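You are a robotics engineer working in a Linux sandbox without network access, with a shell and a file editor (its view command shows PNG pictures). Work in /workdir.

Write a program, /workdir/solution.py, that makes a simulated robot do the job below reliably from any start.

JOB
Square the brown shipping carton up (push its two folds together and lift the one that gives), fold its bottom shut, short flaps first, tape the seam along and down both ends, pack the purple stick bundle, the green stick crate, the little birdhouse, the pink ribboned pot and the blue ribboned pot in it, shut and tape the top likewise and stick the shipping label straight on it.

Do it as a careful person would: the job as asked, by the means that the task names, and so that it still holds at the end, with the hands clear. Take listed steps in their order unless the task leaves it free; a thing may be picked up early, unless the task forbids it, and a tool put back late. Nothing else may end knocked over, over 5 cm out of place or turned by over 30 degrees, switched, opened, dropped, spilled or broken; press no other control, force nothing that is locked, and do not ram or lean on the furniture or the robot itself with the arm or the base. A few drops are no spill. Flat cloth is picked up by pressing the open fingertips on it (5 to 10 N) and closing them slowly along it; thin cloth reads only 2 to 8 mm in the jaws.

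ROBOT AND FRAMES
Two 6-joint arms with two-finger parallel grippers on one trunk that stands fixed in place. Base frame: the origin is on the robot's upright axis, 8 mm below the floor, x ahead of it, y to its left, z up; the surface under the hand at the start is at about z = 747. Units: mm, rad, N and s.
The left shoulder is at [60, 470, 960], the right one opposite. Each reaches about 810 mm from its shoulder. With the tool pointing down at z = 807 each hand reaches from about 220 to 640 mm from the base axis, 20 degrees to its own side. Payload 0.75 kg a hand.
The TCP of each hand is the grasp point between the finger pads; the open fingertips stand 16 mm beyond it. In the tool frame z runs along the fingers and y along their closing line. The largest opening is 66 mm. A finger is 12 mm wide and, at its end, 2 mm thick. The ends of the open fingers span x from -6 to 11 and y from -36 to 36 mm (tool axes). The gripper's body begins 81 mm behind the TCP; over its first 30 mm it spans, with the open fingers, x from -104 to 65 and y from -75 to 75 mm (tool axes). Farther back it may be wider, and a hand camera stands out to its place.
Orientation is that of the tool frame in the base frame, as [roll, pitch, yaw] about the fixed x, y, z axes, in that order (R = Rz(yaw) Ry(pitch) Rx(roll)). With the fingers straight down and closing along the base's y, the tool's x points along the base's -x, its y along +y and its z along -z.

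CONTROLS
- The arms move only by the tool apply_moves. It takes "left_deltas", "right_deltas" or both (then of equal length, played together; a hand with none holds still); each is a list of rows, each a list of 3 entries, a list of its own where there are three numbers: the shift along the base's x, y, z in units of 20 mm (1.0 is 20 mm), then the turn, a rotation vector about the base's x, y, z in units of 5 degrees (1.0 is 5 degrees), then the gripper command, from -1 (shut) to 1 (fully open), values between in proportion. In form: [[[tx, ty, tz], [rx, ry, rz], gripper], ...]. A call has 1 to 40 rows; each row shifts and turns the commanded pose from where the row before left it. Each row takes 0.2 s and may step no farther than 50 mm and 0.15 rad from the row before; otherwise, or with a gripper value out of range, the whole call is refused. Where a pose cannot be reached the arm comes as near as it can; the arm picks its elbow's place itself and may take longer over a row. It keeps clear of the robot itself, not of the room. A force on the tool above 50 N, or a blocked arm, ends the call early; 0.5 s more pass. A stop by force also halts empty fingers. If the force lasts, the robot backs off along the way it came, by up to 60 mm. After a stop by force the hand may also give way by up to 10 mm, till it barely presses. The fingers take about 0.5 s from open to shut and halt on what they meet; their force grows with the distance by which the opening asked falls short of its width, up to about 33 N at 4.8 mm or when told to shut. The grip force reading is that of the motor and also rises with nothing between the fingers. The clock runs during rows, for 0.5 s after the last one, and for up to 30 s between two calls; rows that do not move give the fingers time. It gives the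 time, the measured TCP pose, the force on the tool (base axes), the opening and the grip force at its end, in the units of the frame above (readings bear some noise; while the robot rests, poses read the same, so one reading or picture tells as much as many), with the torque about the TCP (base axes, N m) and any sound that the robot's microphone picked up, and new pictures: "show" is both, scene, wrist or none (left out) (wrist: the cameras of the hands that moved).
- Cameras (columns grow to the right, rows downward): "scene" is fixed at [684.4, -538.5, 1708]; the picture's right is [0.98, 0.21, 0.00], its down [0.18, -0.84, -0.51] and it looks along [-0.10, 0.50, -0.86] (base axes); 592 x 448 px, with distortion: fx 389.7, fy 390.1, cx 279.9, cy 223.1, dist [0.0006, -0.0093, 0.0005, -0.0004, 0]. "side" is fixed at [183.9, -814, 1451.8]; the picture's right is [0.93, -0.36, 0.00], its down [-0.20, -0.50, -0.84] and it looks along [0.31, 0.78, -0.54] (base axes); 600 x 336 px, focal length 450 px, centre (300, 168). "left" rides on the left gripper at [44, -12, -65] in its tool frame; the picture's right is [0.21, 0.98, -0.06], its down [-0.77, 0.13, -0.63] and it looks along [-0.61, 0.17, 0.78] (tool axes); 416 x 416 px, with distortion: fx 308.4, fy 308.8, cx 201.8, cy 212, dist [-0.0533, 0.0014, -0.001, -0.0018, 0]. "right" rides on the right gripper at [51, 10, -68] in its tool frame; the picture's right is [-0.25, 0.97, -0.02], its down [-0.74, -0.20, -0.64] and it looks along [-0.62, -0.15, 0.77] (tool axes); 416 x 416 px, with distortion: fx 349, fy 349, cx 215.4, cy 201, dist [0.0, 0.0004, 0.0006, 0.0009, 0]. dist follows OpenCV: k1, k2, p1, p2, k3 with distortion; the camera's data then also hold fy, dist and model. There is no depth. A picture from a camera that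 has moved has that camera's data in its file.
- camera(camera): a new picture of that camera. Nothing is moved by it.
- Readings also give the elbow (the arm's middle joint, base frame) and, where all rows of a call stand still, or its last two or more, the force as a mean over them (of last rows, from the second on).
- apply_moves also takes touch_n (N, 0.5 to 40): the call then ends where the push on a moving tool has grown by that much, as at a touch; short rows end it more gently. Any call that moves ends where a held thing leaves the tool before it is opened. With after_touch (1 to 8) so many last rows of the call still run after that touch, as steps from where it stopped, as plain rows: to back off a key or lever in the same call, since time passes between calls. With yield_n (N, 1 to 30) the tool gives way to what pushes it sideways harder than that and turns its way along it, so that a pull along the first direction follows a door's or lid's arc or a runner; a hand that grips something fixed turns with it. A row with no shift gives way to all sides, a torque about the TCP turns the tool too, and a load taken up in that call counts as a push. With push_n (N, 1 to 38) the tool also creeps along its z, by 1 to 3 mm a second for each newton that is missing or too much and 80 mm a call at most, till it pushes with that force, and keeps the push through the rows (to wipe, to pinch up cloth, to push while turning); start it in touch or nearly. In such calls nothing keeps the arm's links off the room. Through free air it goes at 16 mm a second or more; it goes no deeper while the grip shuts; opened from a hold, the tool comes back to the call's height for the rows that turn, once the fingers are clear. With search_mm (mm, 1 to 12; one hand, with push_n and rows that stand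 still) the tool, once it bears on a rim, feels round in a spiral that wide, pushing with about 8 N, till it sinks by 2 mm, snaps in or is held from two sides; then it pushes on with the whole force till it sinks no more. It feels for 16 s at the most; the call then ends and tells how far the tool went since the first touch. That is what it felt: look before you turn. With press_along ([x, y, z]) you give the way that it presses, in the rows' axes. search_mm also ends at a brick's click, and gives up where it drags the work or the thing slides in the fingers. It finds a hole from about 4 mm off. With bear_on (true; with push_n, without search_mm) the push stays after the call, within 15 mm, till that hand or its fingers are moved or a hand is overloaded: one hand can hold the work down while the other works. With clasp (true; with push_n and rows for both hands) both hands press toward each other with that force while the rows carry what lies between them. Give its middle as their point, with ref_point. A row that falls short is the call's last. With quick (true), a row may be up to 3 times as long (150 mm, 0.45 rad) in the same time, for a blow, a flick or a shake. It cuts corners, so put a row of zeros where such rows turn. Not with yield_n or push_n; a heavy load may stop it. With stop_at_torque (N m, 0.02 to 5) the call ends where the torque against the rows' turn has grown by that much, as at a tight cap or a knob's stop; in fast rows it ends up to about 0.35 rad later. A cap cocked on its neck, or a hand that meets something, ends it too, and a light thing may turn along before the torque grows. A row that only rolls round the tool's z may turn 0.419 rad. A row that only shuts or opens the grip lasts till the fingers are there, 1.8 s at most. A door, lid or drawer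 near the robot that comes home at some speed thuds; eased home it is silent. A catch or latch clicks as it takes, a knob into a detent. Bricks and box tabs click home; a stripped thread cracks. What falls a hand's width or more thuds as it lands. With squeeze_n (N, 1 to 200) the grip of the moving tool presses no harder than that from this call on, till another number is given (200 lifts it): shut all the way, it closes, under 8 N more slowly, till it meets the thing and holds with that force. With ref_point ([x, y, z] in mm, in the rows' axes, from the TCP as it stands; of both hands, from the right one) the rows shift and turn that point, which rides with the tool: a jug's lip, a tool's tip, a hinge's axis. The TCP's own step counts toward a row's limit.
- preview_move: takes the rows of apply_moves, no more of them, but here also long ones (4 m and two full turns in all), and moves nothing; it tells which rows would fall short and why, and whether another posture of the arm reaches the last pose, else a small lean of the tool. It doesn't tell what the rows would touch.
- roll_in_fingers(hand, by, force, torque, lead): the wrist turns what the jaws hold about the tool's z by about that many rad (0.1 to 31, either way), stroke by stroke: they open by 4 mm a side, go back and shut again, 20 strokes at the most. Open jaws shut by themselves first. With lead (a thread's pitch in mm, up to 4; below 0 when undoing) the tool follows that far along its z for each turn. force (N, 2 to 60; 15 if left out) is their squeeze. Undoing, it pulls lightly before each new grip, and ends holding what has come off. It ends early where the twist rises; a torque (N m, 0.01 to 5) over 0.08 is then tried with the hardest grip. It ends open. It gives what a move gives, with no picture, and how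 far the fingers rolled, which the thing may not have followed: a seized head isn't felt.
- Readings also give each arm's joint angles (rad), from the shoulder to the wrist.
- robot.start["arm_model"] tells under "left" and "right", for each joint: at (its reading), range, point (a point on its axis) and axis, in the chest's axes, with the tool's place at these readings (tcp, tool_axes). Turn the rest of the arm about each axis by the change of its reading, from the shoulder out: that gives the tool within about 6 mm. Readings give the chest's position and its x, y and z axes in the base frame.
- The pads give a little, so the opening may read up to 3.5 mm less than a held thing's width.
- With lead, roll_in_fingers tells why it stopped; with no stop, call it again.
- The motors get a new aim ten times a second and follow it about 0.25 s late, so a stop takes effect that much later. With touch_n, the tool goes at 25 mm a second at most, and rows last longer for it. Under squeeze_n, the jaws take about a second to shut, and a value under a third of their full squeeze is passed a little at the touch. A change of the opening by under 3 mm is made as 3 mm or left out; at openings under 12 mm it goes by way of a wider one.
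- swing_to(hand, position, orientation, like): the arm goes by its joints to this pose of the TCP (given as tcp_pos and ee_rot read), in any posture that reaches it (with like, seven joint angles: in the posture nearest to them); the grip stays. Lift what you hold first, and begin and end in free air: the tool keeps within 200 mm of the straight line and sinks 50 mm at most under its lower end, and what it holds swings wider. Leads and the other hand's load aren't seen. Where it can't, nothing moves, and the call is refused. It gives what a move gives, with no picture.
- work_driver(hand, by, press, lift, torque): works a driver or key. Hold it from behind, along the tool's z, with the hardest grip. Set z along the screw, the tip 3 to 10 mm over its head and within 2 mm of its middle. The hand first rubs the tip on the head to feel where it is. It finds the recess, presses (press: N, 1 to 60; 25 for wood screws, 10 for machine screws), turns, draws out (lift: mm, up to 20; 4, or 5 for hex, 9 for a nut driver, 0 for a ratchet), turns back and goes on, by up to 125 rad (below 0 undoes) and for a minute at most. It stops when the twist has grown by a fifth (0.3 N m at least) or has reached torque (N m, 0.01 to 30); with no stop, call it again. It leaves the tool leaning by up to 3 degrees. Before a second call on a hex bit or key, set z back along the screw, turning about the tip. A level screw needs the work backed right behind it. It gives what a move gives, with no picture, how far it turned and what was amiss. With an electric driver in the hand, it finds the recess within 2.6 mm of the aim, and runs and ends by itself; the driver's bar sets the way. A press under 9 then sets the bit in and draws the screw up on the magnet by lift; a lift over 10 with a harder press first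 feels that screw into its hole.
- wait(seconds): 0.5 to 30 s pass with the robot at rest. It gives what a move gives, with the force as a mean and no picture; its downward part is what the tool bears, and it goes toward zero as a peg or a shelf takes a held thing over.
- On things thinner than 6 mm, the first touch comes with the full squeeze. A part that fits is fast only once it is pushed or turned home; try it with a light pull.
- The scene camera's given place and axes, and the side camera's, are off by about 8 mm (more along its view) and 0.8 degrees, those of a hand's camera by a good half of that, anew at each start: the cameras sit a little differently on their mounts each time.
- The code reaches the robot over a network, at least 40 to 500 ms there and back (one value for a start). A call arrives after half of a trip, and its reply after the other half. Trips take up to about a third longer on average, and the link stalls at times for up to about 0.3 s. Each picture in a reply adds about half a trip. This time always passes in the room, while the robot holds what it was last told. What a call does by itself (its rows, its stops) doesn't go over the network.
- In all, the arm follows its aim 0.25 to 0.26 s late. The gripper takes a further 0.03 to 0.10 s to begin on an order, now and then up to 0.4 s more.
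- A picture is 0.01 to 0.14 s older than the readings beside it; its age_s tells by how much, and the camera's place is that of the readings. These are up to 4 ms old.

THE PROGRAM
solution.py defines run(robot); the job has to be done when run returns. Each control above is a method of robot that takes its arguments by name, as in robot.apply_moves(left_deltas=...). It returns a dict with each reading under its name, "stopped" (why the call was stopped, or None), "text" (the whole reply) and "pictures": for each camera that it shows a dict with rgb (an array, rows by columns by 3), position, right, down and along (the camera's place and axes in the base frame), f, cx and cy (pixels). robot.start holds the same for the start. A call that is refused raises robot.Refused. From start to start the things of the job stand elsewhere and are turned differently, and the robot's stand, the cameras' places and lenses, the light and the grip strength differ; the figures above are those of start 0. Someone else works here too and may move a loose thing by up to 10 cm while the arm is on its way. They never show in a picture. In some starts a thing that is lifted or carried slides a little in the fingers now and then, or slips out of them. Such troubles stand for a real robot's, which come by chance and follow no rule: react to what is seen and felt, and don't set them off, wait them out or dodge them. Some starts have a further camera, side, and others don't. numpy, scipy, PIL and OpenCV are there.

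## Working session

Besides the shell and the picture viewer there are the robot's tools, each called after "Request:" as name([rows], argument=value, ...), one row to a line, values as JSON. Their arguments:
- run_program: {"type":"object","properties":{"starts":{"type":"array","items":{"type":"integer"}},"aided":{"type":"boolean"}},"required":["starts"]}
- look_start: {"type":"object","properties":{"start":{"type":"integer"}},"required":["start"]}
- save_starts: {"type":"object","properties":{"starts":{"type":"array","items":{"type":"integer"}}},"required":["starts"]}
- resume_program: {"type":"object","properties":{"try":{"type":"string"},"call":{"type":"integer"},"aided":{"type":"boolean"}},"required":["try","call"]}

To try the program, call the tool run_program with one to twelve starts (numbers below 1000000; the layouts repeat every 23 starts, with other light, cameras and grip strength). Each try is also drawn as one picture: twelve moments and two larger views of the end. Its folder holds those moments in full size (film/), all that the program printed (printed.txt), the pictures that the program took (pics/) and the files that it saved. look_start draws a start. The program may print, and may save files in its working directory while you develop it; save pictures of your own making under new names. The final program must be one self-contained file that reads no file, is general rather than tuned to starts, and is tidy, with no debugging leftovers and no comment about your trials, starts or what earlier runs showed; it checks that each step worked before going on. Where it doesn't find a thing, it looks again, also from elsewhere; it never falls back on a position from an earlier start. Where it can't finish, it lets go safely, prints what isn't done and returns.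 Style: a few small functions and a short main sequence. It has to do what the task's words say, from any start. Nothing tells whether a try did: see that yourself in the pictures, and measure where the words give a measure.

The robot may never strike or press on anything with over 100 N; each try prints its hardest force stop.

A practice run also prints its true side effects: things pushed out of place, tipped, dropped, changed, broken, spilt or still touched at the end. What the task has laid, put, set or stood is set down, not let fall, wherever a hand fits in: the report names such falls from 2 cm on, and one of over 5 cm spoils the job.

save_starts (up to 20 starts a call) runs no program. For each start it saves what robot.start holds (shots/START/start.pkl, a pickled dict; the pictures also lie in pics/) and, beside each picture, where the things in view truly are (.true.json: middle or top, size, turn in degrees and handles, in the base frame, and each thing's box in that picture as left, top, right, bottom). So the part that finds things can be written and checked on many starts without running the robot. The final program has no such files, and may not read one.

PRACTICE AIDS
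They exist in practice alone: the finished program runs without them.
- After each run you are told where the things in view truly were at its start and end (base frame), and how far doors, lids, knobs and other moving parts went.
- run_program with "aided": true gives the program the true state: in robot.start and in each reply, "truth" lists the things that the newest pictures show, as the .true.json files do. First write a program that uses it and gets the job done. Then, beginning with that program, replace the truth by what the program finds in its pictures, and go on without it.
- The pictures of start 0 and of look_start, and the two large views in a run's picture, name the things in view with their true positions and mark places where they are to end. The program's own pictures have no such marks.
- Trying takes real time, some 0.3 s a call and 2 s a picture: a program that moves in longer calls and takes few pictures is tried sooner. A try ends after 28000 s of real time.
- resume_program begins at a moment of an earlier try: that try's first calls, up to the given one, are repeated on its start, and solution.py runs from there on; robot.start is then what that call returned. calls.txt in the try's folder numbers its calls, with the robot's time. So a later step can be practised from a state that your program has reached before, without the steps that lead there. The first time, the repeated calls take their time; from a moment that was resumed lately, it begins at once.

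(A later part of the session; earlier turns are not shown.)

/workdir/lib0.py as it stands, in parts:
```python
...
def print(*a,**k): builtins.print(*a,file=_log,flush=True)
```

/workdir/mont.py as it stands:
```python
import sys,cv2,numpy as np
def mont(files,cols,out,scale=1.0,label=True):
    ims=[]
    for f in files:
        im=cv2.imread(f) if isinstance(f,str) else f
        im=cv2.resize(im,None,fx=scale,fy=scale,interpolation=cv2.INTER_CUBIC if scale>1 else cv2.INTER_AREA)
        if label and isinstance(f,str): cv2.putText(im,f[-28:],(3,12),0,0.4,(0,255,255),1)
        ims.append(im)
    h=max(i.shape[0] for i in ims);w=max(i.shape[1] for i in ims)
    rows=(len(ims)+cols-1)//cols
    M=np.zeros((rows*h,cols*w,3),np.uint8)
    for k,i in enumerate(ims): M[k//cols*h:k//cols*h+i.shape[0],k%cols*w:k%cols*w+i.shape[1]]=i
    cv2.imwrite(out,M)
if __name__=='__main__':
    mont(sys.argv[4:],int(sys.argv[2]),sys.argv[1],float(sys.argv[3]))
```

View /workdir/tmp/m.png

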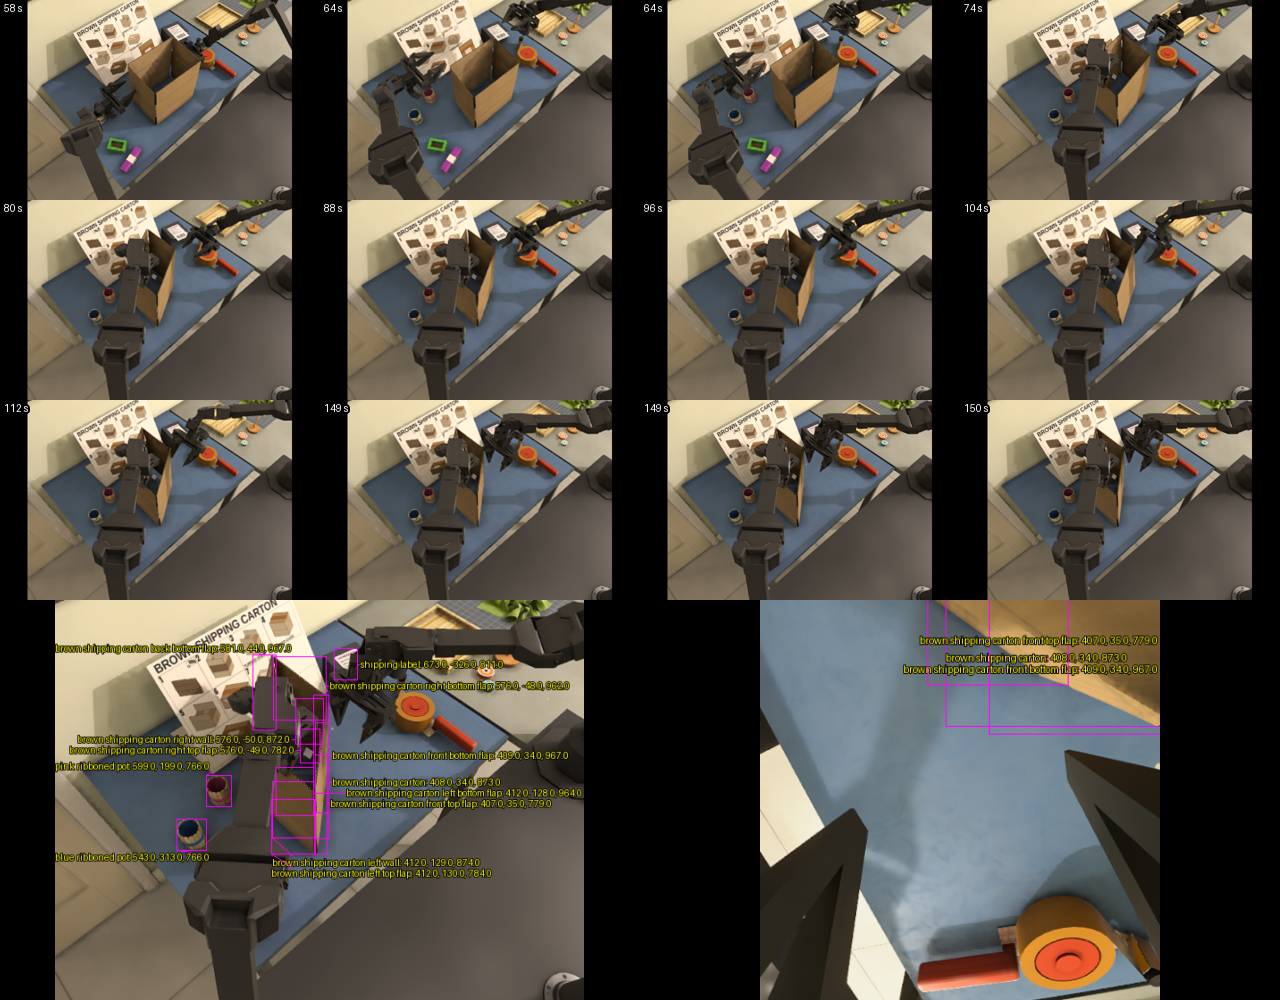

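```bash
cd /workdir && ls -la && cat src/a_arm.py
```

```text
total 112
drwxr-xr-x  9 agent agent 4096 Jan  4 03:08 .
drwxr-xr-x 22 root  root  4096 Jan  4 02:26 ..
drwxr-xr-x  2 agent agent 4096 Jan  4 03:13 __pycache__
-rw-r--r--  1 agent agent 1837 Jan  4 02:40 an1.py
-rw-r--r--  1 agent agent  448 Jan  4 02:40 an2.py
-rw-r--r--  1 agent agent 1269 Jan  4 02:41 an3.py
-rw-r--r--  1 agent agent 4329 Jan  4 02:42 an4.py
-rw-r--r--  1 agent agent 2192 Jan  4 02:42 an5.py
-rw-r--r--  1 agent agent  999 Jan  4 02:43 an6.py
-rw-r--r--  1 agent agent 1588 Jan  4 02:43 an7.py
-rw-r--r--  1 agent agent 1647 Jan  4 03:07 an8.py
-rw-r--r--  1 agent agent  682 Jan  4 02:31 cam.py
-rw-r--r--  1 agent agent 4167 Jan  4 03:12 dev.py
-rw-r--r--  1 agent agent 2918 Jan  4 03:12 ex1.py
-rw-r--r--  1 agent agent   34 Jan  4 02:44 last.sh
-rw-r--r--  1 agent agent 5316 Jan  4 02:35 lib0.py
-rw-r--r--  1 agent agent    0 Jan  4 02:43 log.txt
-rw-r--r--  1 agent agent  739 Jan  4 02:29 mont.py
drwxr-xr-x  2 agent agent 4096 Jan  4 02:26 pics
drwxr-xr-x 25 agent agent 4096 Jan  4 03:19 runs
drwxr-xr-x 28 agent agent 4096 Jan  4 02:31 shots
-rw-r--r--  1 agent agent  119 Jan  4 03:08 show.sh
-rw-r--r--  1 agent agent 1089 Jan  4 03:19 solution.py
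drwxr-xr-x  2 agent agent 4096 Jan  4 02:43 src
drwxr-xr-x  3 agent agent 4096 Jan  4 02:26 start0
drwxr-xr-x  2 agent agent 4096 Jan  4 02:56 tmp
import cv2
import numpy as np
from scipy import ndimage
from scipy.optimize import least_squares
from scipy.spatial.transform import Rotation

X, Y, Z = np.eye(3)


class Trouble(Exception):
    """A step could not be done."""


# ---------------------------------------------------------------- geometry

def vec(*values):
    return np.array(values, float)


def unit(v):
    return np.asarray(v, float) / np.linalg.norm(v)


def spin(rotvec):
    return cv2.Rodrigues(np.asarray(rotvec, float))[0]


def turn(axis, degrees):
    return spin(unit(axis) * np.radians(degrees))


def rotvec(matrix):
    return Rotation.from_matrix(matrix).as_rotvec()


def axes(z, x=None, y=None):
    """The rotation with this z axis whose x (or y) axis is nearest to the given one."""
    z = unit(z)
    x = unit(np.cross(y, z) if x is None else x - z * (x @ z))
    return np.stack([x, np.cross(z, x), z], 1)


class Pose:
    """A rigid frame; `pose @ other` chains frames and `pose(points)` maps points."""

    def __init__(self, p=(0, 0, 0), R=np.eye(3)):
        self.p, self.R = np.array(p, float), np.array(R, float)

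    def __matmul__(self, other):
        return Pose(self(other.p), self.R @ other.R)

    def __call__(self, points):
        return np.asarray(points, float) @ self.R.T + self.p

    def __add__(self, shift):
        return Pose(self.p + shift, self.R)

    @property
    def inv(self):
        return Pose(-self.p @ self.R, self.R.T)

    @property
    def yaw(self):
        return np.degrees(np.arctan2(self.R[1, 0], self.R[0, 0]))

    def toward(self, other, part):
        return Pose(self.p + (other.p - self.p) * part, spin(rotvec(other.R @ self.R.T) * part) @ self.R)


def placed(point, at, R):
    """The frame with rotation R whose own `point` lies `at` the given place."""
    return Pose(at - R @ point, R)


# ---------------------------------------------------------------- arms

UPPER_ARM, FOREARM, HAND, ELBOW_CRANK = 305.9, 300.0, 199.7, 0.1974
JOINT_MIN = vec(-3.054, -1.815, 0.21, -3.054, -1.832, -3.054)
JOINT_MAX = vec(3.054, 1.221, 3.106, 3.054, 2.199, 3.054)
JOINT_FRICTION = np.radians([0.24, 0.7, 0.55, 0.28, 0.33, 0.3])
JOINT_SAG = np.radians([0, 0.22, 0.1, 0.9, 0.4, 0])
OPEN, ROW_SECONDS = 66.0, 0.2


def forward(q):
    """The tool's pose and the elbow's place, from the shoulder."""
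    waist = spin(Z * q[0])
    elbow = waist @ spin(Y * (q[1] + ELBOW_CRANK))[:, 2] * UPPER_ARM
    forearm = waist @ spin(Y * (q[1] + q[2]))
    R = forearm @ spin(Z * q[3]) @ spin(Y * q[4]) @ spin(Z * q[5])
    return Pose(elbow + forearm[:, 2] * FOREARM + R[:, 2] * HAND, R), elbow


def inverse(pose):
    """The joint angles for a tool pose from the shoulder, with the wrist bent either way."""
    wrist = pose.p - pose.R[:, 2] * HAND
    bend = np.arccos(np.clip((wrist @ wrist - UPPER_ARM ** 2 - FOREARM ** 2) / (2 * UPPER_ARM * FOREARM), -1, 1))
    lift = np.arctan2(np.hypot(*wrist[:2]), wrist[2])
    lift -= np.arctan2(FOREARM * np.sin(bend), UPPER_ARM + FOREARM * np.cos(bend))
    waist = np.arctan2(wrist[1], wrist[0])
    M = (spin(Z * waist) @ spin(Y * (lift + bend))).T @ pose.R
    return [vec(waist, lift - ELBOW_CRANK, bend + ELBOW_CRANK, np.arctan2(s * M[1, 2], s * M[0, 2]),
                s * np.arccos(np.clip(M[2, 2], -1, 1)), np.arctan2(s * M[2, 1], -s * M[2, 0])) for s in (1, -1)]


def joint_margin(q):
    return min((q - JOINT_MIN).min(), (JOINT_MAX - q).min())


def gravity_torque(q, load=0.0, load_at=(0, 0, 0)):
    """N m on each joint from the arm's own weight and a load (kg) in the hand."""
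    tool, elbow = forward(q)
    wrist = tool.p - tool.R[:, 2] * HAND
    mass = vec(0.8, 0.74, 0.67, load)
    where = np.array([elbow * 0.7, elbow + (wrist - elbow) * 0.63, tool((-10, 0, -110)), tool(load_at)])
    across, along = spin(Z * q[0])[:, 1], unit(wrist - elbow)
    joints = [(Z * 0, Z, 0), (Z * 0, across, 0), (elbow, across, 1), (wrist, along, 2),
              (wrist, spin(along * q[3]) @ across, 2), (wrist, tool.R[:, 2], 2)]
    levers = [(mass[k:] @ (where[k:] - point), axis) for point, axis, k in joints]
    return 9.81e-3 * np.array([lever[0] * axis[1] - lever[1] * axis[0] for lever, axis in levers])


class Arm:
    """One arm: its calibration, its aim, and the lead that its soft joints need."""

    def __init__(self, name, reply):
        self.name, self.side = name, 1 if name == "left" else -1
        self.signs = vec(-self.side, 1, 1, -self.side, 1, -self.side)
        self.mount = vec(60, 470 * self.side, 960)
        self.offsets, self.shift = np.zeros(6), np.zeros(3)
        self.load = (0.0, (0, 0, 0))
        self.read(reply)
        self.grip = self.width
        self.restart()

    def read(self, reply):
        self.motors = np.array(reply[self.name + "_joint angles"])[[0, 1, 3, 4, 5, 6]] * self.signs
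        self.told = Pose(reply[self.name + "_tcp_pos"],
                         Rotation.from_euler("xyz", reply[self.name + "_ee_rot"]).as_matrix())
        self.width = reply[self.name + "_grip_width"]

    def restart(self):
        """Takes the measured pose as the aim."""
        self.aim = self.motors.copy()
        self.command = forward(self.motors - np.radians([0, 0.7, 0.5, 0, 0, 0]))[0] + self.mount
        self.drag, self.trim = np.zeros(6), np.zeros(6)

    def pose_at(self, motors):
        return forward(motors + self.offsets)[0] + (self.mount + self.shift)

    @property
    def pose(self):
        return self.pose_at(self.motors)

    @property
    def goal(self):
        return self.pose_at(self.aim)

    def postures(self, pose):
        return [q - self.offsets for q in inverse(pose + -(self.mount + self.shift))]

    def solve(self, pose, near):
        turns = [q + 2 * np.pi * np.round((near - q) / (2 * np.pi)) for q in self.postures(pose)]
        return min(turns, key=lambda q: np.abs(q - near).sum())

    def seconds(self, q, to, speed, rate):
        if np.isscalar(to):
            return 0
        a, b = self.pose_at(q), to if isinstance(to, Pose) else self.pose_at(to)
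        angle = np.linalg.norm(rotvec(b.R @ a.R.T)) if isinstance(to, Pose) else np.linalg.norm(to - q)
        return max(np.linalg.norm(b.p - a.p) / speed, np.degrees(angle) / rate)

    def leg(self, q, grip, to, count):
        """So many rows from q to a pose (in a straight line), to joint angles or to an opening."""
        parts = np.arange(1, count + 1) / count
        if np.isscalar(to):
            return [(q, to)] * count
        if not isinstance(to, Pose):
            return [(q + (to - q) * part, grip) for part in parts]
        start, rows = self.pose_at(q), []
        for part in parts:
            q = self.solve(start.toward(to, part), q)
            if joint_margin(q) < -0.03:
                raise Trouble(f"the {self.name} arm cannot reach {np.round(to.p)} {np.degrees(q)}")
            rows.append((q, grip))
        return rows

    def correct(self):
        """A joint that fell short gets more lead; one that went too far is led the other way."""
        miss = self.aim - self.motors
        way = np.sign(miss) * (np.abs(miss) > 0.0015)
        self.trim += miss * (way * self.drag > 0.7)
        self.drag = np.where(way, way, self.drag)

    def rows_to(self, q, grip):
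        """The shift and turn of the command that bring the motors to q, against friction and gravity."""
        step = q - self.aim
        self.drag += (np.sign(step) - self.drag) * (1 - np.exp(-np.abs(step) / 0.005))
        self.trim *= np.exp(-np.abs(step).max() / 0.5)
        torque = gravity_torque(q, *self.load)
        friction = JOINT_FRICTION + np.radians(0.08) * abs(torque[1]) * vec(0, 1, 0, 0, 0, 0)
        lead = self.drag * friction - JOINT_SAG * torque + self.trim
        command = forward(np.clip(q + lead, JOINT_MIN + 0.02, JOINT_MAX - 0.02))[0] + self.mount
        shift, twist = command.p - self.command.p, rotvec(command.R @ self.command.R.T)
        part = 1 / max(1, np.linalg.norm(shift) / 49, np.linalg.norm(twist) / 0.148)
        self.aim, self.command, self.grip = q, self.command.toward(command, part), grip
        return [(shift * part / 20).tolist(), (np.degrees(twist) * part / 5).tolist(),
                float(np.clip(2 * grip / OPEN - 1, -1, 1))]


class Rig:
    """The robot with both arms, moved in true poses."""

    def __init__(self, robot):
        self.robot = robot
        self.left, self.right = self.arms = Arm("left", robot.start), Arm("right", robot.start)

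    def note(self, reply):
        self.reply = reply
        for arm in self.arms:
            arm.read(reply)
        return reply

    def play(self, tracks):
        """Runs lists of (joint angles, opening), one entry a row, for one arm or both."""
        count = len(next(iter(tracks.values())))
        for first in range(0, count, 40):
            rows = {arm.name + "_deltas": [arm.rows_to(*entry) for entry in track[first:first + 40]]
                    for arm, track in tracks.items()}
            stopped = self.note(self.robot.apply_moves(**rows))["stopped"]
            if stopped:
                for arm in tracks:
                    arm.restart()
                return stopped
        return None

    def move(self, ways, speed=130, rate=32):
        """Leads each arm through its list of poses, joint angles or openings, in step with the other."""
        tracks = {arm: [(arm.aim, arm.grip)] for arm in ways}
        for stage in zip(*ways.values()):
            seconds = max(arm.seconds(tracks[arm][-1][0], to, speed, rate) for arm, to in zip(ways, stage))
            for arm, to in zip(ways, stage):
                tracks[arm] += arm.leg(*tracks[arm][-1], to, max(1, int(np.ceil(seconds / ROW_SECONDS - 0.01))))
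        return self.play(self.smooth(tracks))

    @staticmethod
    def smooth(tracks, most=0.11):
        """Splits the rows in which a joint would turn too far."""
        out = {arm: [] for arm in tracks}
        for k in range(1, len(next(iter(tracks.values())))):
            parts = int(max(np.abs(t[k][0] - t[k - 1][0]).max() for t in tracks.values()) / (2 * most)) + 1
            for arm, t in tracks.items():
                out[arm] += [(t[k - 1][0] + (t[k][0] - t[k - 1][0]) * (i + 1) / parts, t[k][1]) for i in range(parts)]
        return out

    def go(self, arm, *way, **pace):
        return self.move({arm: way}, **pace)

    def settle(self, *arms, within=1.5):
        """In free air, trims the commands until the hands are at their aims."""
        for _ in range(4):
            off = [arm for arm in arms if np.linalg.norm(arm.pose.p - arm.goal.p) > within]
            if not off:
                return
            for arm in off:
                arm.correct()
            self.play({arm: [(arm.aim, arm.grip)] for arm in off})

    def swing(self, arm, q):
        pose = forward(q)[0] + arm.mount
        self.note(self.robot.swing_to(hand=arm.name, position=pose.p.tolist(),
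                                      orientation=Rotation.from_matrix(pose.R).as_euler("xyz").tolist(),
                                      like=np.insert(q * arm.signs, 2, 0).tolist()))
        arm.restart()
        arm.command = pose
```

```bash
cd /workdir && cat dev.py ex1.py solution.py show.sh last.sh
```

```text
"""practice helpers: loads src/*.py into one namespace, adds logging and truth"""
import sys,glob,pickle,builtins,time,traceback
for _f in sorted(glob.glob('/workdir/src/*.py')): exec(compile(open(_f).read(),_f,'exec'))
np.set_printoptions(precision=1,suppress=True,linewidth=200)
_log=None
def log(*a):
    global _log
    if _log is None: _log=open('log.txt','w')
    builtins.print(*a,file=_log,flush=True)
DOWN=axes(-Z,-X)
T={}
class Spy:
    def __init__(s,robot): s._r=robot;s.start=robot.start;s.Refused=robot.Refused;s.n=0;s.upd(robot.start);s.last=robot.start
    def upd(s,r):
        for x in r.get('truth') or []: T[x['name'].replace('brown shipping carton ','').replace('brown shipping ','')]=dict(x,n=s.n)
    def __getattr__(s,k):
        def f(**kw):
            r=getattr(s._r,k)(**kw);s.n+=1;s.upd(r)
            if 'clock' in r: s.last=r
            if r.get('stopped'): log('!! STOP call',s.n,r['stopped'][:400])
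            for l in r['text'].split('\n'):
                if any(w in l.lower() for w in('sound','heard','thud','click','micro')): log('  ~',s.n,l[:150])
            if k=='camera': pickle.dump(dict(pic=r['pictures'][kw['camera']],read={a:b for a,b in s.last.items() if a not in('pictures','arm_model','truth')},T=dict(T)),open(f"c{s.n:03d}_{kw['camera']}.pkl",'wb'))
            return r
        return f
def short(k): return ''.join(w[0] for w in k.split())
def state(rig,tag='',*pics):
    for p in pics: rig.robot.camera(camera=p)
    c=T.get('carton',{});n=rig.robot.n
    log('##',n,tag,[int(x) for x in c.get('centre',[])],c.get('yaw'),c.get('tilt'),'' if c.get('n')==n else '?',' '.join(f"{short(k)}={v['now']:.0f}{'' if v['n']==n else '?'}" for k,v in sorted(T.items(),key=lambda kv:kv[0].split()[1:]+kv[0].split()) if 'now' in v))
def rep(rig,tag='',*arms):
    for a in arms or rig.arms:
        log('  ',rig.robot.n,tag,a.name,a.pose.p,'err',a.pose.p-a.goal.p,'dq',np.degrees(a.motors-a.aim),'w',a.width,'F',rig.robot.last[a.name+'_contact_force'])
CAL={(19,'left'):([.4,-.6,0,-1.8,-1,2.2],[-.7,1.2,.2]),(19,'right'):([.2,.4,-.7,-.8,1.1,1.],[1.9,0,-1.3]),(5,'left'):([.7,.4,-.3,-2.2,.9,3],[4.3,2.1,1.7]),(5,'right'):([.2,0,.1,-1.5,3.4,-.4],[11.7,3.3,.4]),(3,'left'):([-1.1,.1,.1,3.7,1.7,-1.2],[7.4,-3.1,.4]),(3,'right'):([1,.2,-.1,-3.1,1.1,-1.3],[4.9,2,1.9])}
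def setup(robot,s=None):
    rig=Rig(Spy(robot))
    for a in rig.arms:
        if s is not None: a.offsets=np.radians(CAL[s,a.name][0]);a.shift=vec(*CAL[s,a.name][1])
        if robot.start[a.name+'_grip_force']>15: a.grip=0
    return rig
class FakeRobot:
    """kinematics only"""
    class Refused(Exception): pass
    def __init__(s,n):
        import json
        s.start=pickle.load(open(f'/workdir/shots/{n}/start.pkl','rb'));tr=[]
        for f in sorted(glob.glob(f'/workdir/shots/{n}/pics/*.true.json')):
            d=json.load(open(f));tr+=d if isinstance(d,list) else d['things']
        s.start['truth']=tr;s.fake=True
    def __getattr__(s,k):
        return lambda **kw:dict(s.start,stopped=None,text='',truth=[])
def dry(run,n):
    import os;os.makedirs('/tmp/dry',exist_ok=True);os.chdir('/tmp/dry')
    def note(self,reply):
        self.reply=reply
        for a in self.arms: a.motors=a.aim.copy()
        return reply
    def swing(self,arm,q): arm.motors=q.copy();arm.restart();log('swing',arm.name,np.degrees(q))
    Rig.note=note;Rig.swing=swing
    try: run(FakeRobot(n))
    finally: print(open('log.txt').read())
def qs(rig,tag=''): log('   q',tag,*[np.degrees(a.aim).round() for a in rig.arms])
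def thing(k): 
    t=T[k];log('   T',k,t['n'],t['centre'],t.get('yaw'),t.get('tilt'),t.get('handles',''),t.get('foot_top_z'))
def mark(rig,tag='',**extra):
    n=rig.robot.n;log('== mark',n,tag)
    pickle.dump(dict(arms=[a.__dict__ for a in rig.arms],T=dict(T),extra=extra),open(f'mark{n}.pkl','wb'))
def resume(robot,tr,n):
    d=pickle.load(open(glob.glob(f'/workdir/runs/{tr:03d}_*/mark{n}.pkl')[0],'rb'));T.update(d['T'])
    if isinstance(robot,FakeRobot): robot.start['truth']=[]
    rig=Rig(Spy(robot));rig.robot.n=n;rig.reply=robot.start
    for a,s in zip(rig.arms,d['arms']): a.__dict__.update(s)
    return rig,d['extra']
from dev import *
TIP=vec(0,0,16);HOOK=vec(0,-33,16);LHOOK=vec(0,33,16)
def lean(side,deg): return turn(X,-side*deg)@DOWN
def both(rig,w,**k): return rig.move({rig.left:[a for a,b in w],rig.right:[b for a,b in w]},**k)
def square(rig,F,K,hr=8.5):
    L,R=rig.arms
    pl=F@placed(TIP,vec(0,129,0),lean(1,27));pr=F@placed(HOOK,vec(0,-299,0),lean(-1,19))
    rig.swing(L,L.solve(pl+Z*200,L.aim));rig.swing(R,R.solve(pr+Z*200,R.aim));rig.go(L,0)
    rig.move({L:[pl+Z*60,pl+Z*25],R:[pr+Z*60,pr+Z*25]});rig.settle(L,R)
    rig.move({L:[pl],R:[pr+-Z*3]},speed=30);rep(rig,'table')
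    dl,dr=L.pose.p[2]-pl.p[2],R.pose.p[2]-pr.p[2];log('tip offsets',dl,dr)
    L.shift[2]-=dl;R.shift[2]-=dr
    rig.move({L:[pl+Z*15,pl+Z*2],R:[pr+Z*20,pr+Z*hr]},speed=30);rig.settle(L,R,within=.8);rep(rig,'ready')
    shift=(F.inv@K).p[1]
    def at(d,th,ll,lr,ph=0):
        t=np.radians(th);s=shift*(1-np.cos(t));p=np.radians(ph);s+=120*(1-np.cos(p))
        return F@placed(TIP,vec(0,-111-d+s+240*np.cos(p),2+min(th,30)*.12+240*np.sin(p)),lean(1,ll)),F@placed(HOOK,vec(0,-128+d+s-171*np.cos(t),hr-6+171*np.sin(t)),lean(-1,lr))
    both(rig,[at(*a) for a in((16,2,27,19),(22,5,27,19),(24,9,27,19),(24,14,27,19))],speed=40);state(rig,'14','side')
    both(rig,[at(*a) for a in((22,22,27,19),(20,40,27,19),(17,60,30,19),(14,75,38,22),(12,90,45,26),(12,90,50,38,17),(12,90,55,50,35))],speed=40);state(rig,'over','side');rep(rig)
    both(rig,[at(*a) for a in((12,90,50,38,17),(9,90,45,26))],speed=40);state(rig,'squared','side');rep(rig)
def stand(rig,K,S):
    L,R=rig.arms
    rig.go(R,K@placed(HOOK,vec(0,-122,167),lean(-1,0)),speed=40);state(rig,'corner','side');rep(rig)
    left=lambda y,l=90,g=0:placed(LHOOK,vec(0,y,52),turn(Z,g)@lean(1,l))
    right=lambda y,g=0:placed(TIP,vec(0,-y,52),turn(Z,-g)@lean(-1,90))
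    M=K+Z*88.5
    rig.go(L,K@placed(TIP,vec(0,145,25),lean(1,45)),K@placed(TIP,vec(0,150,150),lean(1,45)),K@placed(TIP,vec(0,150,200),lean(1,35)),66,M@left(131,27)+Z*25);state(rig,'left away','side')
    rig.go(L,M@left(129,27),speed=40);rep(rig)
    rig.go(R,R.goal+Z*30,M@right(150)+Z*50,50,M@right(145));state(rig,'right away','side')
    rig.go(R,M@right(124),speed=40);both(rig,[(M@left(114,40),M@right(112))],speed=40);state(rig,'clasp','side');rep(rig)
    rig.go(L,M@left(114,65),M@left(114));state(rig,'clasp2','side');rep(rig);qs(rig)
    up=M+Z*140;top=S@Pose((0,0,228),turn(Y,90))
    way=[(up,0)]+[(up.toward(top,k/9),30*k/9) for k in range(1,10)]+[(S@Pose((0,0,137),turn(Y,90)),30)]
    mark(rig,'clasped')
    for m,g in way: both(rig,[(m@left(114,90,g),m@right(112,g))],speed=70,rate=25);state(rig,g,'side');rep(rig)
    state(rig,'stood','side','scene');rep(rig);qs(rig)
    m=way[-1][0]
    for y in(124,135,150):
        both(rig,[(m@left(y,90,30),m@right(y,30))],speed=30);state(rig,f'rel {y}','side')
    both(rig,[(L.goal+Z*200,R.goal+Z*200)]);state(rig,'free','side','scene')
    mark(rig,'free')
import sys; sys.path.insert(0,'/workdir')
from ex1 import *
def run(robot):
    rig,_=resume(robot,21,58);L,R=rig.arms;zt=735
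    c=(vec(*T['left wall']['centre'])+T['right wall']['centre'])/2;B=Pose((*c[:2],zt+137+47),turn(Z,T['carton']['yaw']+90))
    def push(side,ang,r=62):
        a=np.radians(ang);return B@placed(TIP,vec(0,side*(120-r*np.sin(a)+4*np.cos(a)),r*np.cos(a)+4*np.sin(a)),turn(X,-side*np.clip(80-ang,0,80))@turn(Z,side*90)@DOWN)
    hold=B@Pose((0,122,70),DOWN)
    rig.move({L:[66,hold+Z*70],R:[66,push(-1,-15)+Z*60]});rig.settle(L);rig.go(L,hold,0,0,speed=50);state(rig,'held','side','scene');qs(rig)
    rig.go(R,*[push(-1,a) for a in(-15,0)],speed=50)
    last=0
    for top in(30,60,90,110,130,150):
        rig.go(R,*[push(-1,a) for a in np.linspace(last,top,8)],speed=50);state(rig,f'to {top}','left');rep(rig,'',R)
        last=max(top-80,-10)
        rig.go(R,*[push(-1,a) for a in np.linspace(top,last,6)],speed=50);state(rig,f'back','left');mark(rig)
    rig.robot.wait(seconds=30);state(rig,'wait','side','scene','left')
if __name__=='__main__': dry(run,19)
d=$(sh last.sh); sed 's/[bflr][bt]f=-\?0?\? //g; s/ dq \[[^]]*\]//' $d/log.txt | cut -c1-170; cp $d/film.png tmp/m.png
ls -td /workdir/runs/*/ | head -1
```

View /workdir/start0/pics/000_scene.png

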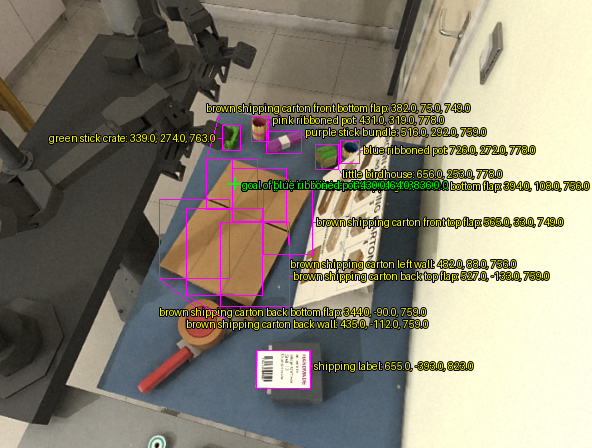

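```bash
cd /workdir && ls runs runs/023* runs/003_start19/pics; cat shots/19/pics/*scene.true.json | head -c 5000; sh show.sh
```

```text
runs:
003_start19
004_start19
005_start19
005_start3
005_start5
006_start19
007_start19
008_start19
009_start19
010_start19
011_start19
012_start19
013_start19
014_start19
015_start19
016_start19
017_start19
018_start19
019_start19
020_start19
021_start19
022_start19
023_start19

runs/003_start19/pics:
000_left.json
000_left.png
000_right.json
000_right.png
000_scene.json
000_scene.png
000_side.json
000_side.png
007_left.json
007_left.png
011_right.json
011_right.png
013_right.json
013_right.png
015_right.json
015_right.png
018_right.json
018_right.png
020_right.json
020_right.png
024_right.json
024_right.png
027_right.json
027_right.png
032_left.json
032_left.png
035_left.json
035_left.png
037_left.json
037_left.png
038_right.json
038_right.png

runs/023_start19:
c063_side.pkl
c064_scene.pkl
c067_left.pkl
c069_left.pkl
c071_left.pkl
c073_left.pkl
c075_left.pkl
c077_left.pkl
c079_left.pkl
c081_left.pkl
c083_left.pkl
c085_left.pkl
c087_left.pkl
c089_left.pkl
c091_side.pkl
c092_scene.pkl
c093_left.pkl
calls.txt
film
film.png
log.txt
mark69.pkl
mark73.pkl
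mark77.pkl
mark81.pkl
mark85.pkl
mark89.pkl
pics
printed.txt
solution.py
{"time_s": 0.0, "things": [{"name": "brown shipping carton", "centre": [426.0, 81.0, 737.0], "size": [240.0, 101.0, 4.0], "yaw": -95.0, "tilt": 0, "foot_top_z": [735.0, 739.0], "box": [217, 244, 311, 290]}, {"name": "purple stick bundle", "centre": [285.0, 307.0, 747.0], "size": [112.0, 30.0, 24.0], "yaw": -72.0, "tilt": 0, "foot_top_z": [735.0, 759.0], "box": [209, 327, 256, 388]}, {"name": "brown shipping carton inside", "top": [381.0, 85.0, 824.0], "size": [228.0, 158.0], "yaw": -95.0}, {"name": "green stick crate", "centre": [371.0, 316.0, 751.0], "size": [74.0, 48.0, 32.0], "yaw": -141.0, "tilt": 0, "foot_top_z": [735.0, 767.0], "box": [178, 309, 224, 343]}, {"name": "little birdhouse", "centre": [620.0, -34.0, 766.0], "size": [50.0, 46.0, 62.0], "yaw": -118.0, "tilt": 0, "foot_top_z": [735.0, 797.0], "box": [249, 137, 274, 171]}, {"name": "pink ribboned pot", "centre": [599.0, 199.0, 766.0], "size": [51.0, 49.0, 61.0], "yaw": 133.0, "tilt": 0, "foot_top_z": [735.0, 796.0], "box": [169, 196, 197, 231]}, {"name": "blue ribboned pot", "centre": [535.0, 296.0, 766.0], "size": [51.0, 49.0, 61.0], "yaw": -168.0, "tilt": 0, "foot_top_z": [735.0, 796.0], "box": [160, 242, 178, 278]}, {"name": "shipping label", "centre": [673.0, -326.0, 811.0], "size": [76.0, 114.0, 0.0], "yaw": -99.0, "tilt": 0, "foot_top_z": [810.0, 811.0], "box": [312, 64, 344, 92]}, {"name": "brown shipping carton back wall", "centre": [411.0, -88.0, 747.0], "moves": "turns", "axis": [-1.0, 0.08, 0.0], "pivot": [401.0, -207.0, 745.0], "now": 178.0, "shut_open": [90.0, 0.0], "box": [281, 162, 393, 245]}, {"name": "brown shipping carton back bottom flap", "centre": [318.0, -80.0, 747.0], "handles": [[280.0, -116.0, 747.0]], "moves":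 "turns", "axis": [-0.08, -1.0, 0.0], "pivot": [361.0, -84.0, 747.0], "now": 0.0, "shut_open": [90.0, 0.0], "box": [311, 191, 418, 273]}, {"name": "brown shipping carton back top flap", "centre": [505.0, -96.0, 747.0], "handles": [[539.0, -99.0, 747.0]], "moves": "turns", "axis": [0.08, 1.0, 0.0], "pivot": [462.0, -92.0, 747.0], "now": 0.0, "shut_open": [90.0, 0.0], "box": [261, 142, 363, 211]}, {"name": "red tape gun", "centre": [426.0, -342.0, 764.0], "size": [307.0, 125.0, 58.0], "yaw": 0.0, "tilt": 0, "foot_top_z": [735.0, 793.0], "handles": [[333.0, -359.0, 764.0]], "box": [372, 86, 467, 175]}, {"name": "brown shipping carton front bottom flap", "centre": [332.0, 89.0, 737.0], "handles": [[301.0, 131.0, 737.0]], "moves": "turns", "axis": [0.08, 1.0, 0.0], "pivot": [375.0, 86.0, 737.0], "now": 0.0, "shut_open": [90.0, 0.0], "box": [244, 245, 358, 321]}, {"name": "brown shipping carton front top flap", "centre": [519.0, 74.0, 737.0], "handles": [[554.0, 71.0, 737.0]], "moves": "turns", "axis": [-0.08, -1.0, 0.0], "pivot": [476.0, 77.0, 737.0], "now": 0.0, "shut_open": [90.0, 0.0], "box": [198, 188, 282, 253]}, {"name": "brown shipping carton left wall", "centre": [428.0, 116.0, 744.0], "moves": "turns", "axis": [-1.0, 0.08, 0.0], "pivot": [421.0, 32.0, 745.0], "now": 2.0, "shut_open": [90.0, 0.0], "box": [217, 214, 307, 287]}, {"name": "brown shipping carton left bottom flap", "centre": [339.0, 124.0, 744.0], "handles": [[302.0, 100.0, 745.0]], "moves": "turns", "axis": [-0.08, -1.0, 0.03], "pivot": [382.0, 120.0, 744.0], "now": 0.0, "shut_open": [90.0, 0.0], "box": [243, 244, 332, 318]}]}## 64 held [358, 7, 872] -75.0 90  bw=104 lw=76 rw=76
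   q  [-45.  29.  62.   2.  91. -48.] [ 18.  14. 108.  91.  70.  58.]
## 67 to 30 [389, 19, 872] -59.0 90  rbf=1 bw=119 lw=61 rw=61
   67  right [421.7 -99.8 986.7] err [ 0.  -0.2  1.7] w 66.0 F [-8.0, -5.7, -2.3]
## 69 back [390, 19, 872] -59.0 90  rbf=1 bw=119 lw=61 rw=61
== mark 69 
## 71 to 60 [396, 29, 872] -55.0 90  bbf=-3 fbf=-3 lbf=2 rbf=8 bw=125 lw=55 rw=55
   71  right [430.2 -74.7 983.2] err [ 9.6 -5.9 14.7] w 66.0 F [-8.2, -14.9, 5.9]
## 73 back [390, 19, 872] -59.0 90  bbf=-2 fbf=-2 rbf=1 bw=119 lw=61 rw=61
== mark 73 
## 75 to 90 [398, 37, 872] -54.0 90  bbf=-6 fbf=-3 lbf=4 rbf=12 bw=129 lw=51 rw=51
   75  right [435.5 -63.2 960.8] err [ 15.5 -10.3  21.8] w 66.0 F [-8.9, -21.5, 8.4]
## 77 back [388, 19, 874] -58.0 91  bbf=-2 fbf=-1 rbf=1 bw=120 lw=60 rw=60
== mark 77 
## 79 to 110 [398, 37, 872] -54.0 90  bbf=-9 fbf=-3 lbf=4 rbf=16 ftf=-2 bw=129 lw=51 rw=51
   79  right [436.2 -63.6 951.9] err [16.1 -8.3 34.4] w 66.0 F [15.1, 7.4, 22.2]
## 81 back [387, 16, 883] -58.0 94  bbf=-2 fbf=-1 lbf=4 rbf=4 ftf=-2? bw=121 lw=59 rw=59
== mark 81 
## 83 to 130 [398, 37, 872] -53.0 90  bbf=-8 fbf=-2 lbf=4 rbf=15 bw=128 lw=52 rw=52
   83  right [435.5 -69.3 934.1] err [15.  -4.4 35.9] w 66.0 F [14.1, 9.1, 18.8]
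## 85 back [393, 23, 880] -55.0 93  bbf=-1 fbf=-1 lbf=3 rbf=5 bw=125 lw=55 rw=55
== mark 85 
## 87 to 150 [412, 37, 873] -44.0 89  bbf=-1 fbf=-7 lbf=-1 rbf=4 ftf=-1 bw=133 lw=47 rw=47
   87  right [419.8 -66.5 925.7] err [-1.2 14.  42.3] w 66.0 F [4.8, 16.4, 21.4]
## 89 back [408, 34, 873] -47.0 90  bbf=-1 fbf=1 lbf=-1 rbf=4 ftf=-1 bw=131 lw=49 rw=49
== mark 89 
## 93 wait [408, 34, 873] -47.0 90  bbf=-1 fbf=1 lbf=-1 rbf=4 ftf=-1 bw=131 lw=49 rw=49
```

```bash
cd /workdir && cat runs/022*/solution.py; sed 's/[bflr][bt]f=-\?0?\? //g; s/ dq \[[^]]*\]//' runs/022*/log.txt | head -12; cat runs/021*/solution.py; tail -12 runs/021*/log.txt | cut -c1-200; python3 -c "
import pickle
d=pickle.load(open('runs/023_start19/c063_side.pkl','rb'))
print(d['T'].keys())"; python3 mont.py tmp/m.png 2 1.5 runs/023*/pics/063_side.png runs/023*/pics/064_scene.png
```

```text
import sys; sys.path.insert(0,'/workdir')
from ex1 import *
def run(robot):
    rig,_=resume(robot,21,49);L,R=rig.arms;zt=735
    F=Pose((426,81,zt),turn(Z,-5));K=F@Pose((0,-85,0));S=Pose(K.p);M=K+Z*88.5
    left=lambda y,l=90,g=0:placed(LHOOK,vec(0,y,52),turn(Z,g)@lean(1,l))
    right=lambda y,g=0:placed(TIP,vec(0,-y,52),turn(Z,-g)@lean(-1,90))
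    m=S@Pose((0,0,137),turn(Y,90))
    for g in(10,15,20,25,30):
        both(rig,[(m@left(114,90,g),m@right(112,g))],speed=70,rate=25);state(rig,g,'side','right')
    rep(rig)
    both(rig,[(m@left(150,90,30),m@right(150,30))],speed=30)
    both(rig,[(L.goal+Z*200,R.goal+Z*200)]);state(rig,'free','side','scene')
    rig.robot.wait(seconds=30);state(rig,'wait','side','scene');mark(rig,'free')
    # short flaps
    c=(vec(*T['left wall']['centre'])+T['right wall']['centre'])/2;B=Pose((*c[:2],zt+137+47),turn(Z,T['carton']['yaw']+90))
    def push(side,ang,r=62):
        a=np.radians(ang);return B@placed(TIP,vec(0,side*(120-r*np.sin(a)+5*np.cos(a)),r*np.cos(a)+5*np.sin(a)),lean(side,np.interp(ang,[0,60,90],[45,35,28])))
    rig.move({L:[0],R:[0]})
    both(rig,[(push(1,-25)+Z*80,push(-1,-25)+Z*80)])
    both(rig,[(push(1,a),push(-1,a)) for a in(-25,-10,0)],speed=50)
    last=0
    for top in(20,45,70,90,110,130):
        both(rig,[(push(1,a),push(-1,a)) for a in np.linspace(last,top,8)],speed=50);state(rig,f'to {top}','side','scene')
        last=top-60
        both(rig,[(push(1,a),push(-1,a)) for a in np.linspace(top,last,6)],speed=50);state(rig,f'back','side','scene');mark(rig)
    rig.robot.wait(seconds=30);state(rig,'wait','side','scene')
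if __name__=='__main__':
    T['right wall']=dict(centre=[422,-117,872],n=0);dry(run,19)
## 52 10 [339, 2, 872] -90.0 90  bw=92 lw=88 rw=88
## 55 15 [339, 3, 872] -90.0 90  bw=92 lw=88 rw=88
## 58 20 [281, -14, 872] -63.0 90  bw=106 lw=74 rw=74
## 61 25 [281, -14, 872] -63.0 90  bw=106 lw=74 rw=74
## 64 30 [281, -14, 872] -63.0 90  bw=106 lw=74 rw=74
   64  left [504.3 122.9 883.8] err [ 0.7 -1.3  3.8] w 65.7 F [-2.6, 1.8, -6.3]
   64  right [ 471.3 -128.7  880.3] err [0.7 0.8 0.3] w 50.2 F [-0.5, -0.9, -8.4]
## 68 free [281, -14, 872] -63.0 90  bw=106 lw=74 rw=74
## 71 wait [281, -14, 872] -63.0 90  bw=106 lw=74 rw=74
== mark 71 free
## 77 to 20 [297, -19, 872] -58.0 90  bbf=-2 fbf=-2 lbf=14 rbf=13 bw=106 lw=74 rw=74
## 80 back [297, -16, 872] -53.0 90  bbf=-2 fbf=-2 lbf=1 rbf=1 bw=112 lw=68 rw=68
import sys; sys.path.insert(0,'/workdir')
from ex1 import *
def run(robot):
    rig,_=resume(robot,20,27);L,R=rig.arms;zt=735
    F=Pose((426,81,zt),turn(Z,-5));K=F@Pose((0,-85,0));S=Pose(K.p);M=K+Z*88.5
    left=lambda y,l=90,g=0:placed(LHOOK,vec(0,y,52),turn(Z,g)@lean(1,l))
    right=lambda y,g=0:placed(TIP,vec(0,-y,52),turn(Z,-g)@lean(-1,90))
    up=M+Z*140;top=S@Pose((0,0,228),turn(Y,90))
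    way=[(up,0)]+[(up.toward(top,k/9),0) for k in range(1,10)]+[(S@Pose((0,0,137),turn(Y,90)),0)]
    for m,g in way: both(rig,[(m@left(114,90,g),m@right(112,g))],speed=70,rate=25);state(rig,g,'side')
    rep(rig);mark(rig,'stood')
    for y in(124,135,150):
        both(rig,[(m@left(y,90),m@right(y))],speed=30);state(rig,f'rel {y}','side')
    both(rig,[(L.goal+Z*200,R.goal+Z*200)]);state(rig,'free','side','scene');mark(rig,'free')
if __name__=='__main__': dry(run,19)
## 43 0 [346, 2, 933] -92.0 70  bbf=0? fbf=0? lbf=0 rbf=-0 btf=0 ftf=0? ltf=0 rtf=-0 bw=91 lw=89 rw=89
## 45 0 [341, 1, 947] -91.0 80  bbf=0? fbf=0? lbf=0 rbf=-0 btf=0 ftf=0? ltf=0 rtf=-0 bw=91 lw=89 rw=89
## 47 0 [340, 1, 962] -91.0 90  bbf=0? fbf=0? lbf=0 rbf=-0 btf=0 ftf=0? ltf=0 rtf=-0 bw=91 lw=89 rw=89
## 49 0 [339, 2, 872] -90.0 90  bbf=0? fbf=0? lbf=0 rbf=-0 btf=0 ftf=0? ltf=0 rtf=-0 bw=92 lw=88 rw=88
   49  left [511.3 137.8 872.6] err [ 7.7 11.5  0.6] dq [ 1.4 -0.3  0.4  0.  -0.2  0.2] w 65.7 F [-14.1, 13.5, 7.8]
   49  right [ 479.6 -142.2  872.5] err [  9.  -10.5   0.5] dq [-1.5 -0.  -0.   0.1  0.  -0.3] w 50.2 F [-11.0, -11.3, 6.2]
== mark 49 stood
## 51 rel 124 [332, 15, 872] -88.0 90  bbf=0? fbf=0? lbf=-0 rbf=0 btf=-0 ftf=0? ltf=0 rtf=-0 bw=98 lw=82 rw=82
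## 53 rel 135 [332, 15, 872] -88.0 90  bbf=0 fbf=0? lbf=-0 rbf=0 btf=-0? ftf=0? ltf=0 rtf=-0 bw=98 lw=82 rw=82
## 55 rel 150 [332, 15, 872] -88.0 90  bbf=0 fbf=0? lbf=-0 rbf=0 btf=-0? ftf=0? ltf=0 rtf=-0 bw=98 lw=82 rw=82
## 58 free [332, 15, 872] -88.0 90  bbf=0 fbf=0 lbf=-0 rbf=0 btf=-0? ftf=0? ltf=0? rtf=-0 bw=98 lw=82 rw=82
== mark 58 free
dict_keys(['carton', 'purple stick bundle', 'inside', 'green stick crate', 'little birdhouse', 'pink ribboned pot', 'blue ribboned pot', 'shipping label', 'back wall', 'back bottom flap', 'back top flap', 'red tape gun', 'front bottom flap', 'front top flap', 'left wall', 'left bottom flap', 'left top flap', 'right bottom flap', 'right wall', 'right top flap'])[ WARN:0@0.009] global loadsave.cpp:275 findDecoder imread_('runs/023*/pics/063_side.png'): can't open/read file: check file path/integrity
Traceback (most recent call last):
  File "/workdir/mont.py", line 15, in <module>
    mont(sys.argv[4:],int(sys.argv[2]),sys.argv[1],float(sys.argv[3]))
    ~~~~^^^^^^^^^^^^^^^^^^^^^^^^^^^^^^^^^^^^^^^^^^^^^^^^^^^^^^^^^^^^^^
  File "/workdir/mont.py", line 6, in mont
    im=cv2.resize(im,None,fx=scale,fy=scale,interpolation=cv2.INTER_CUBIC if scale>1 else cv2.INTER_AREA)
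cv2.error: OpenCV(4.12.0) /io/opencv/modules/imgproc/src/resize.cpp:4208: error: (-215:Assertion failed) !ssize.empty() in function 'resize'
```

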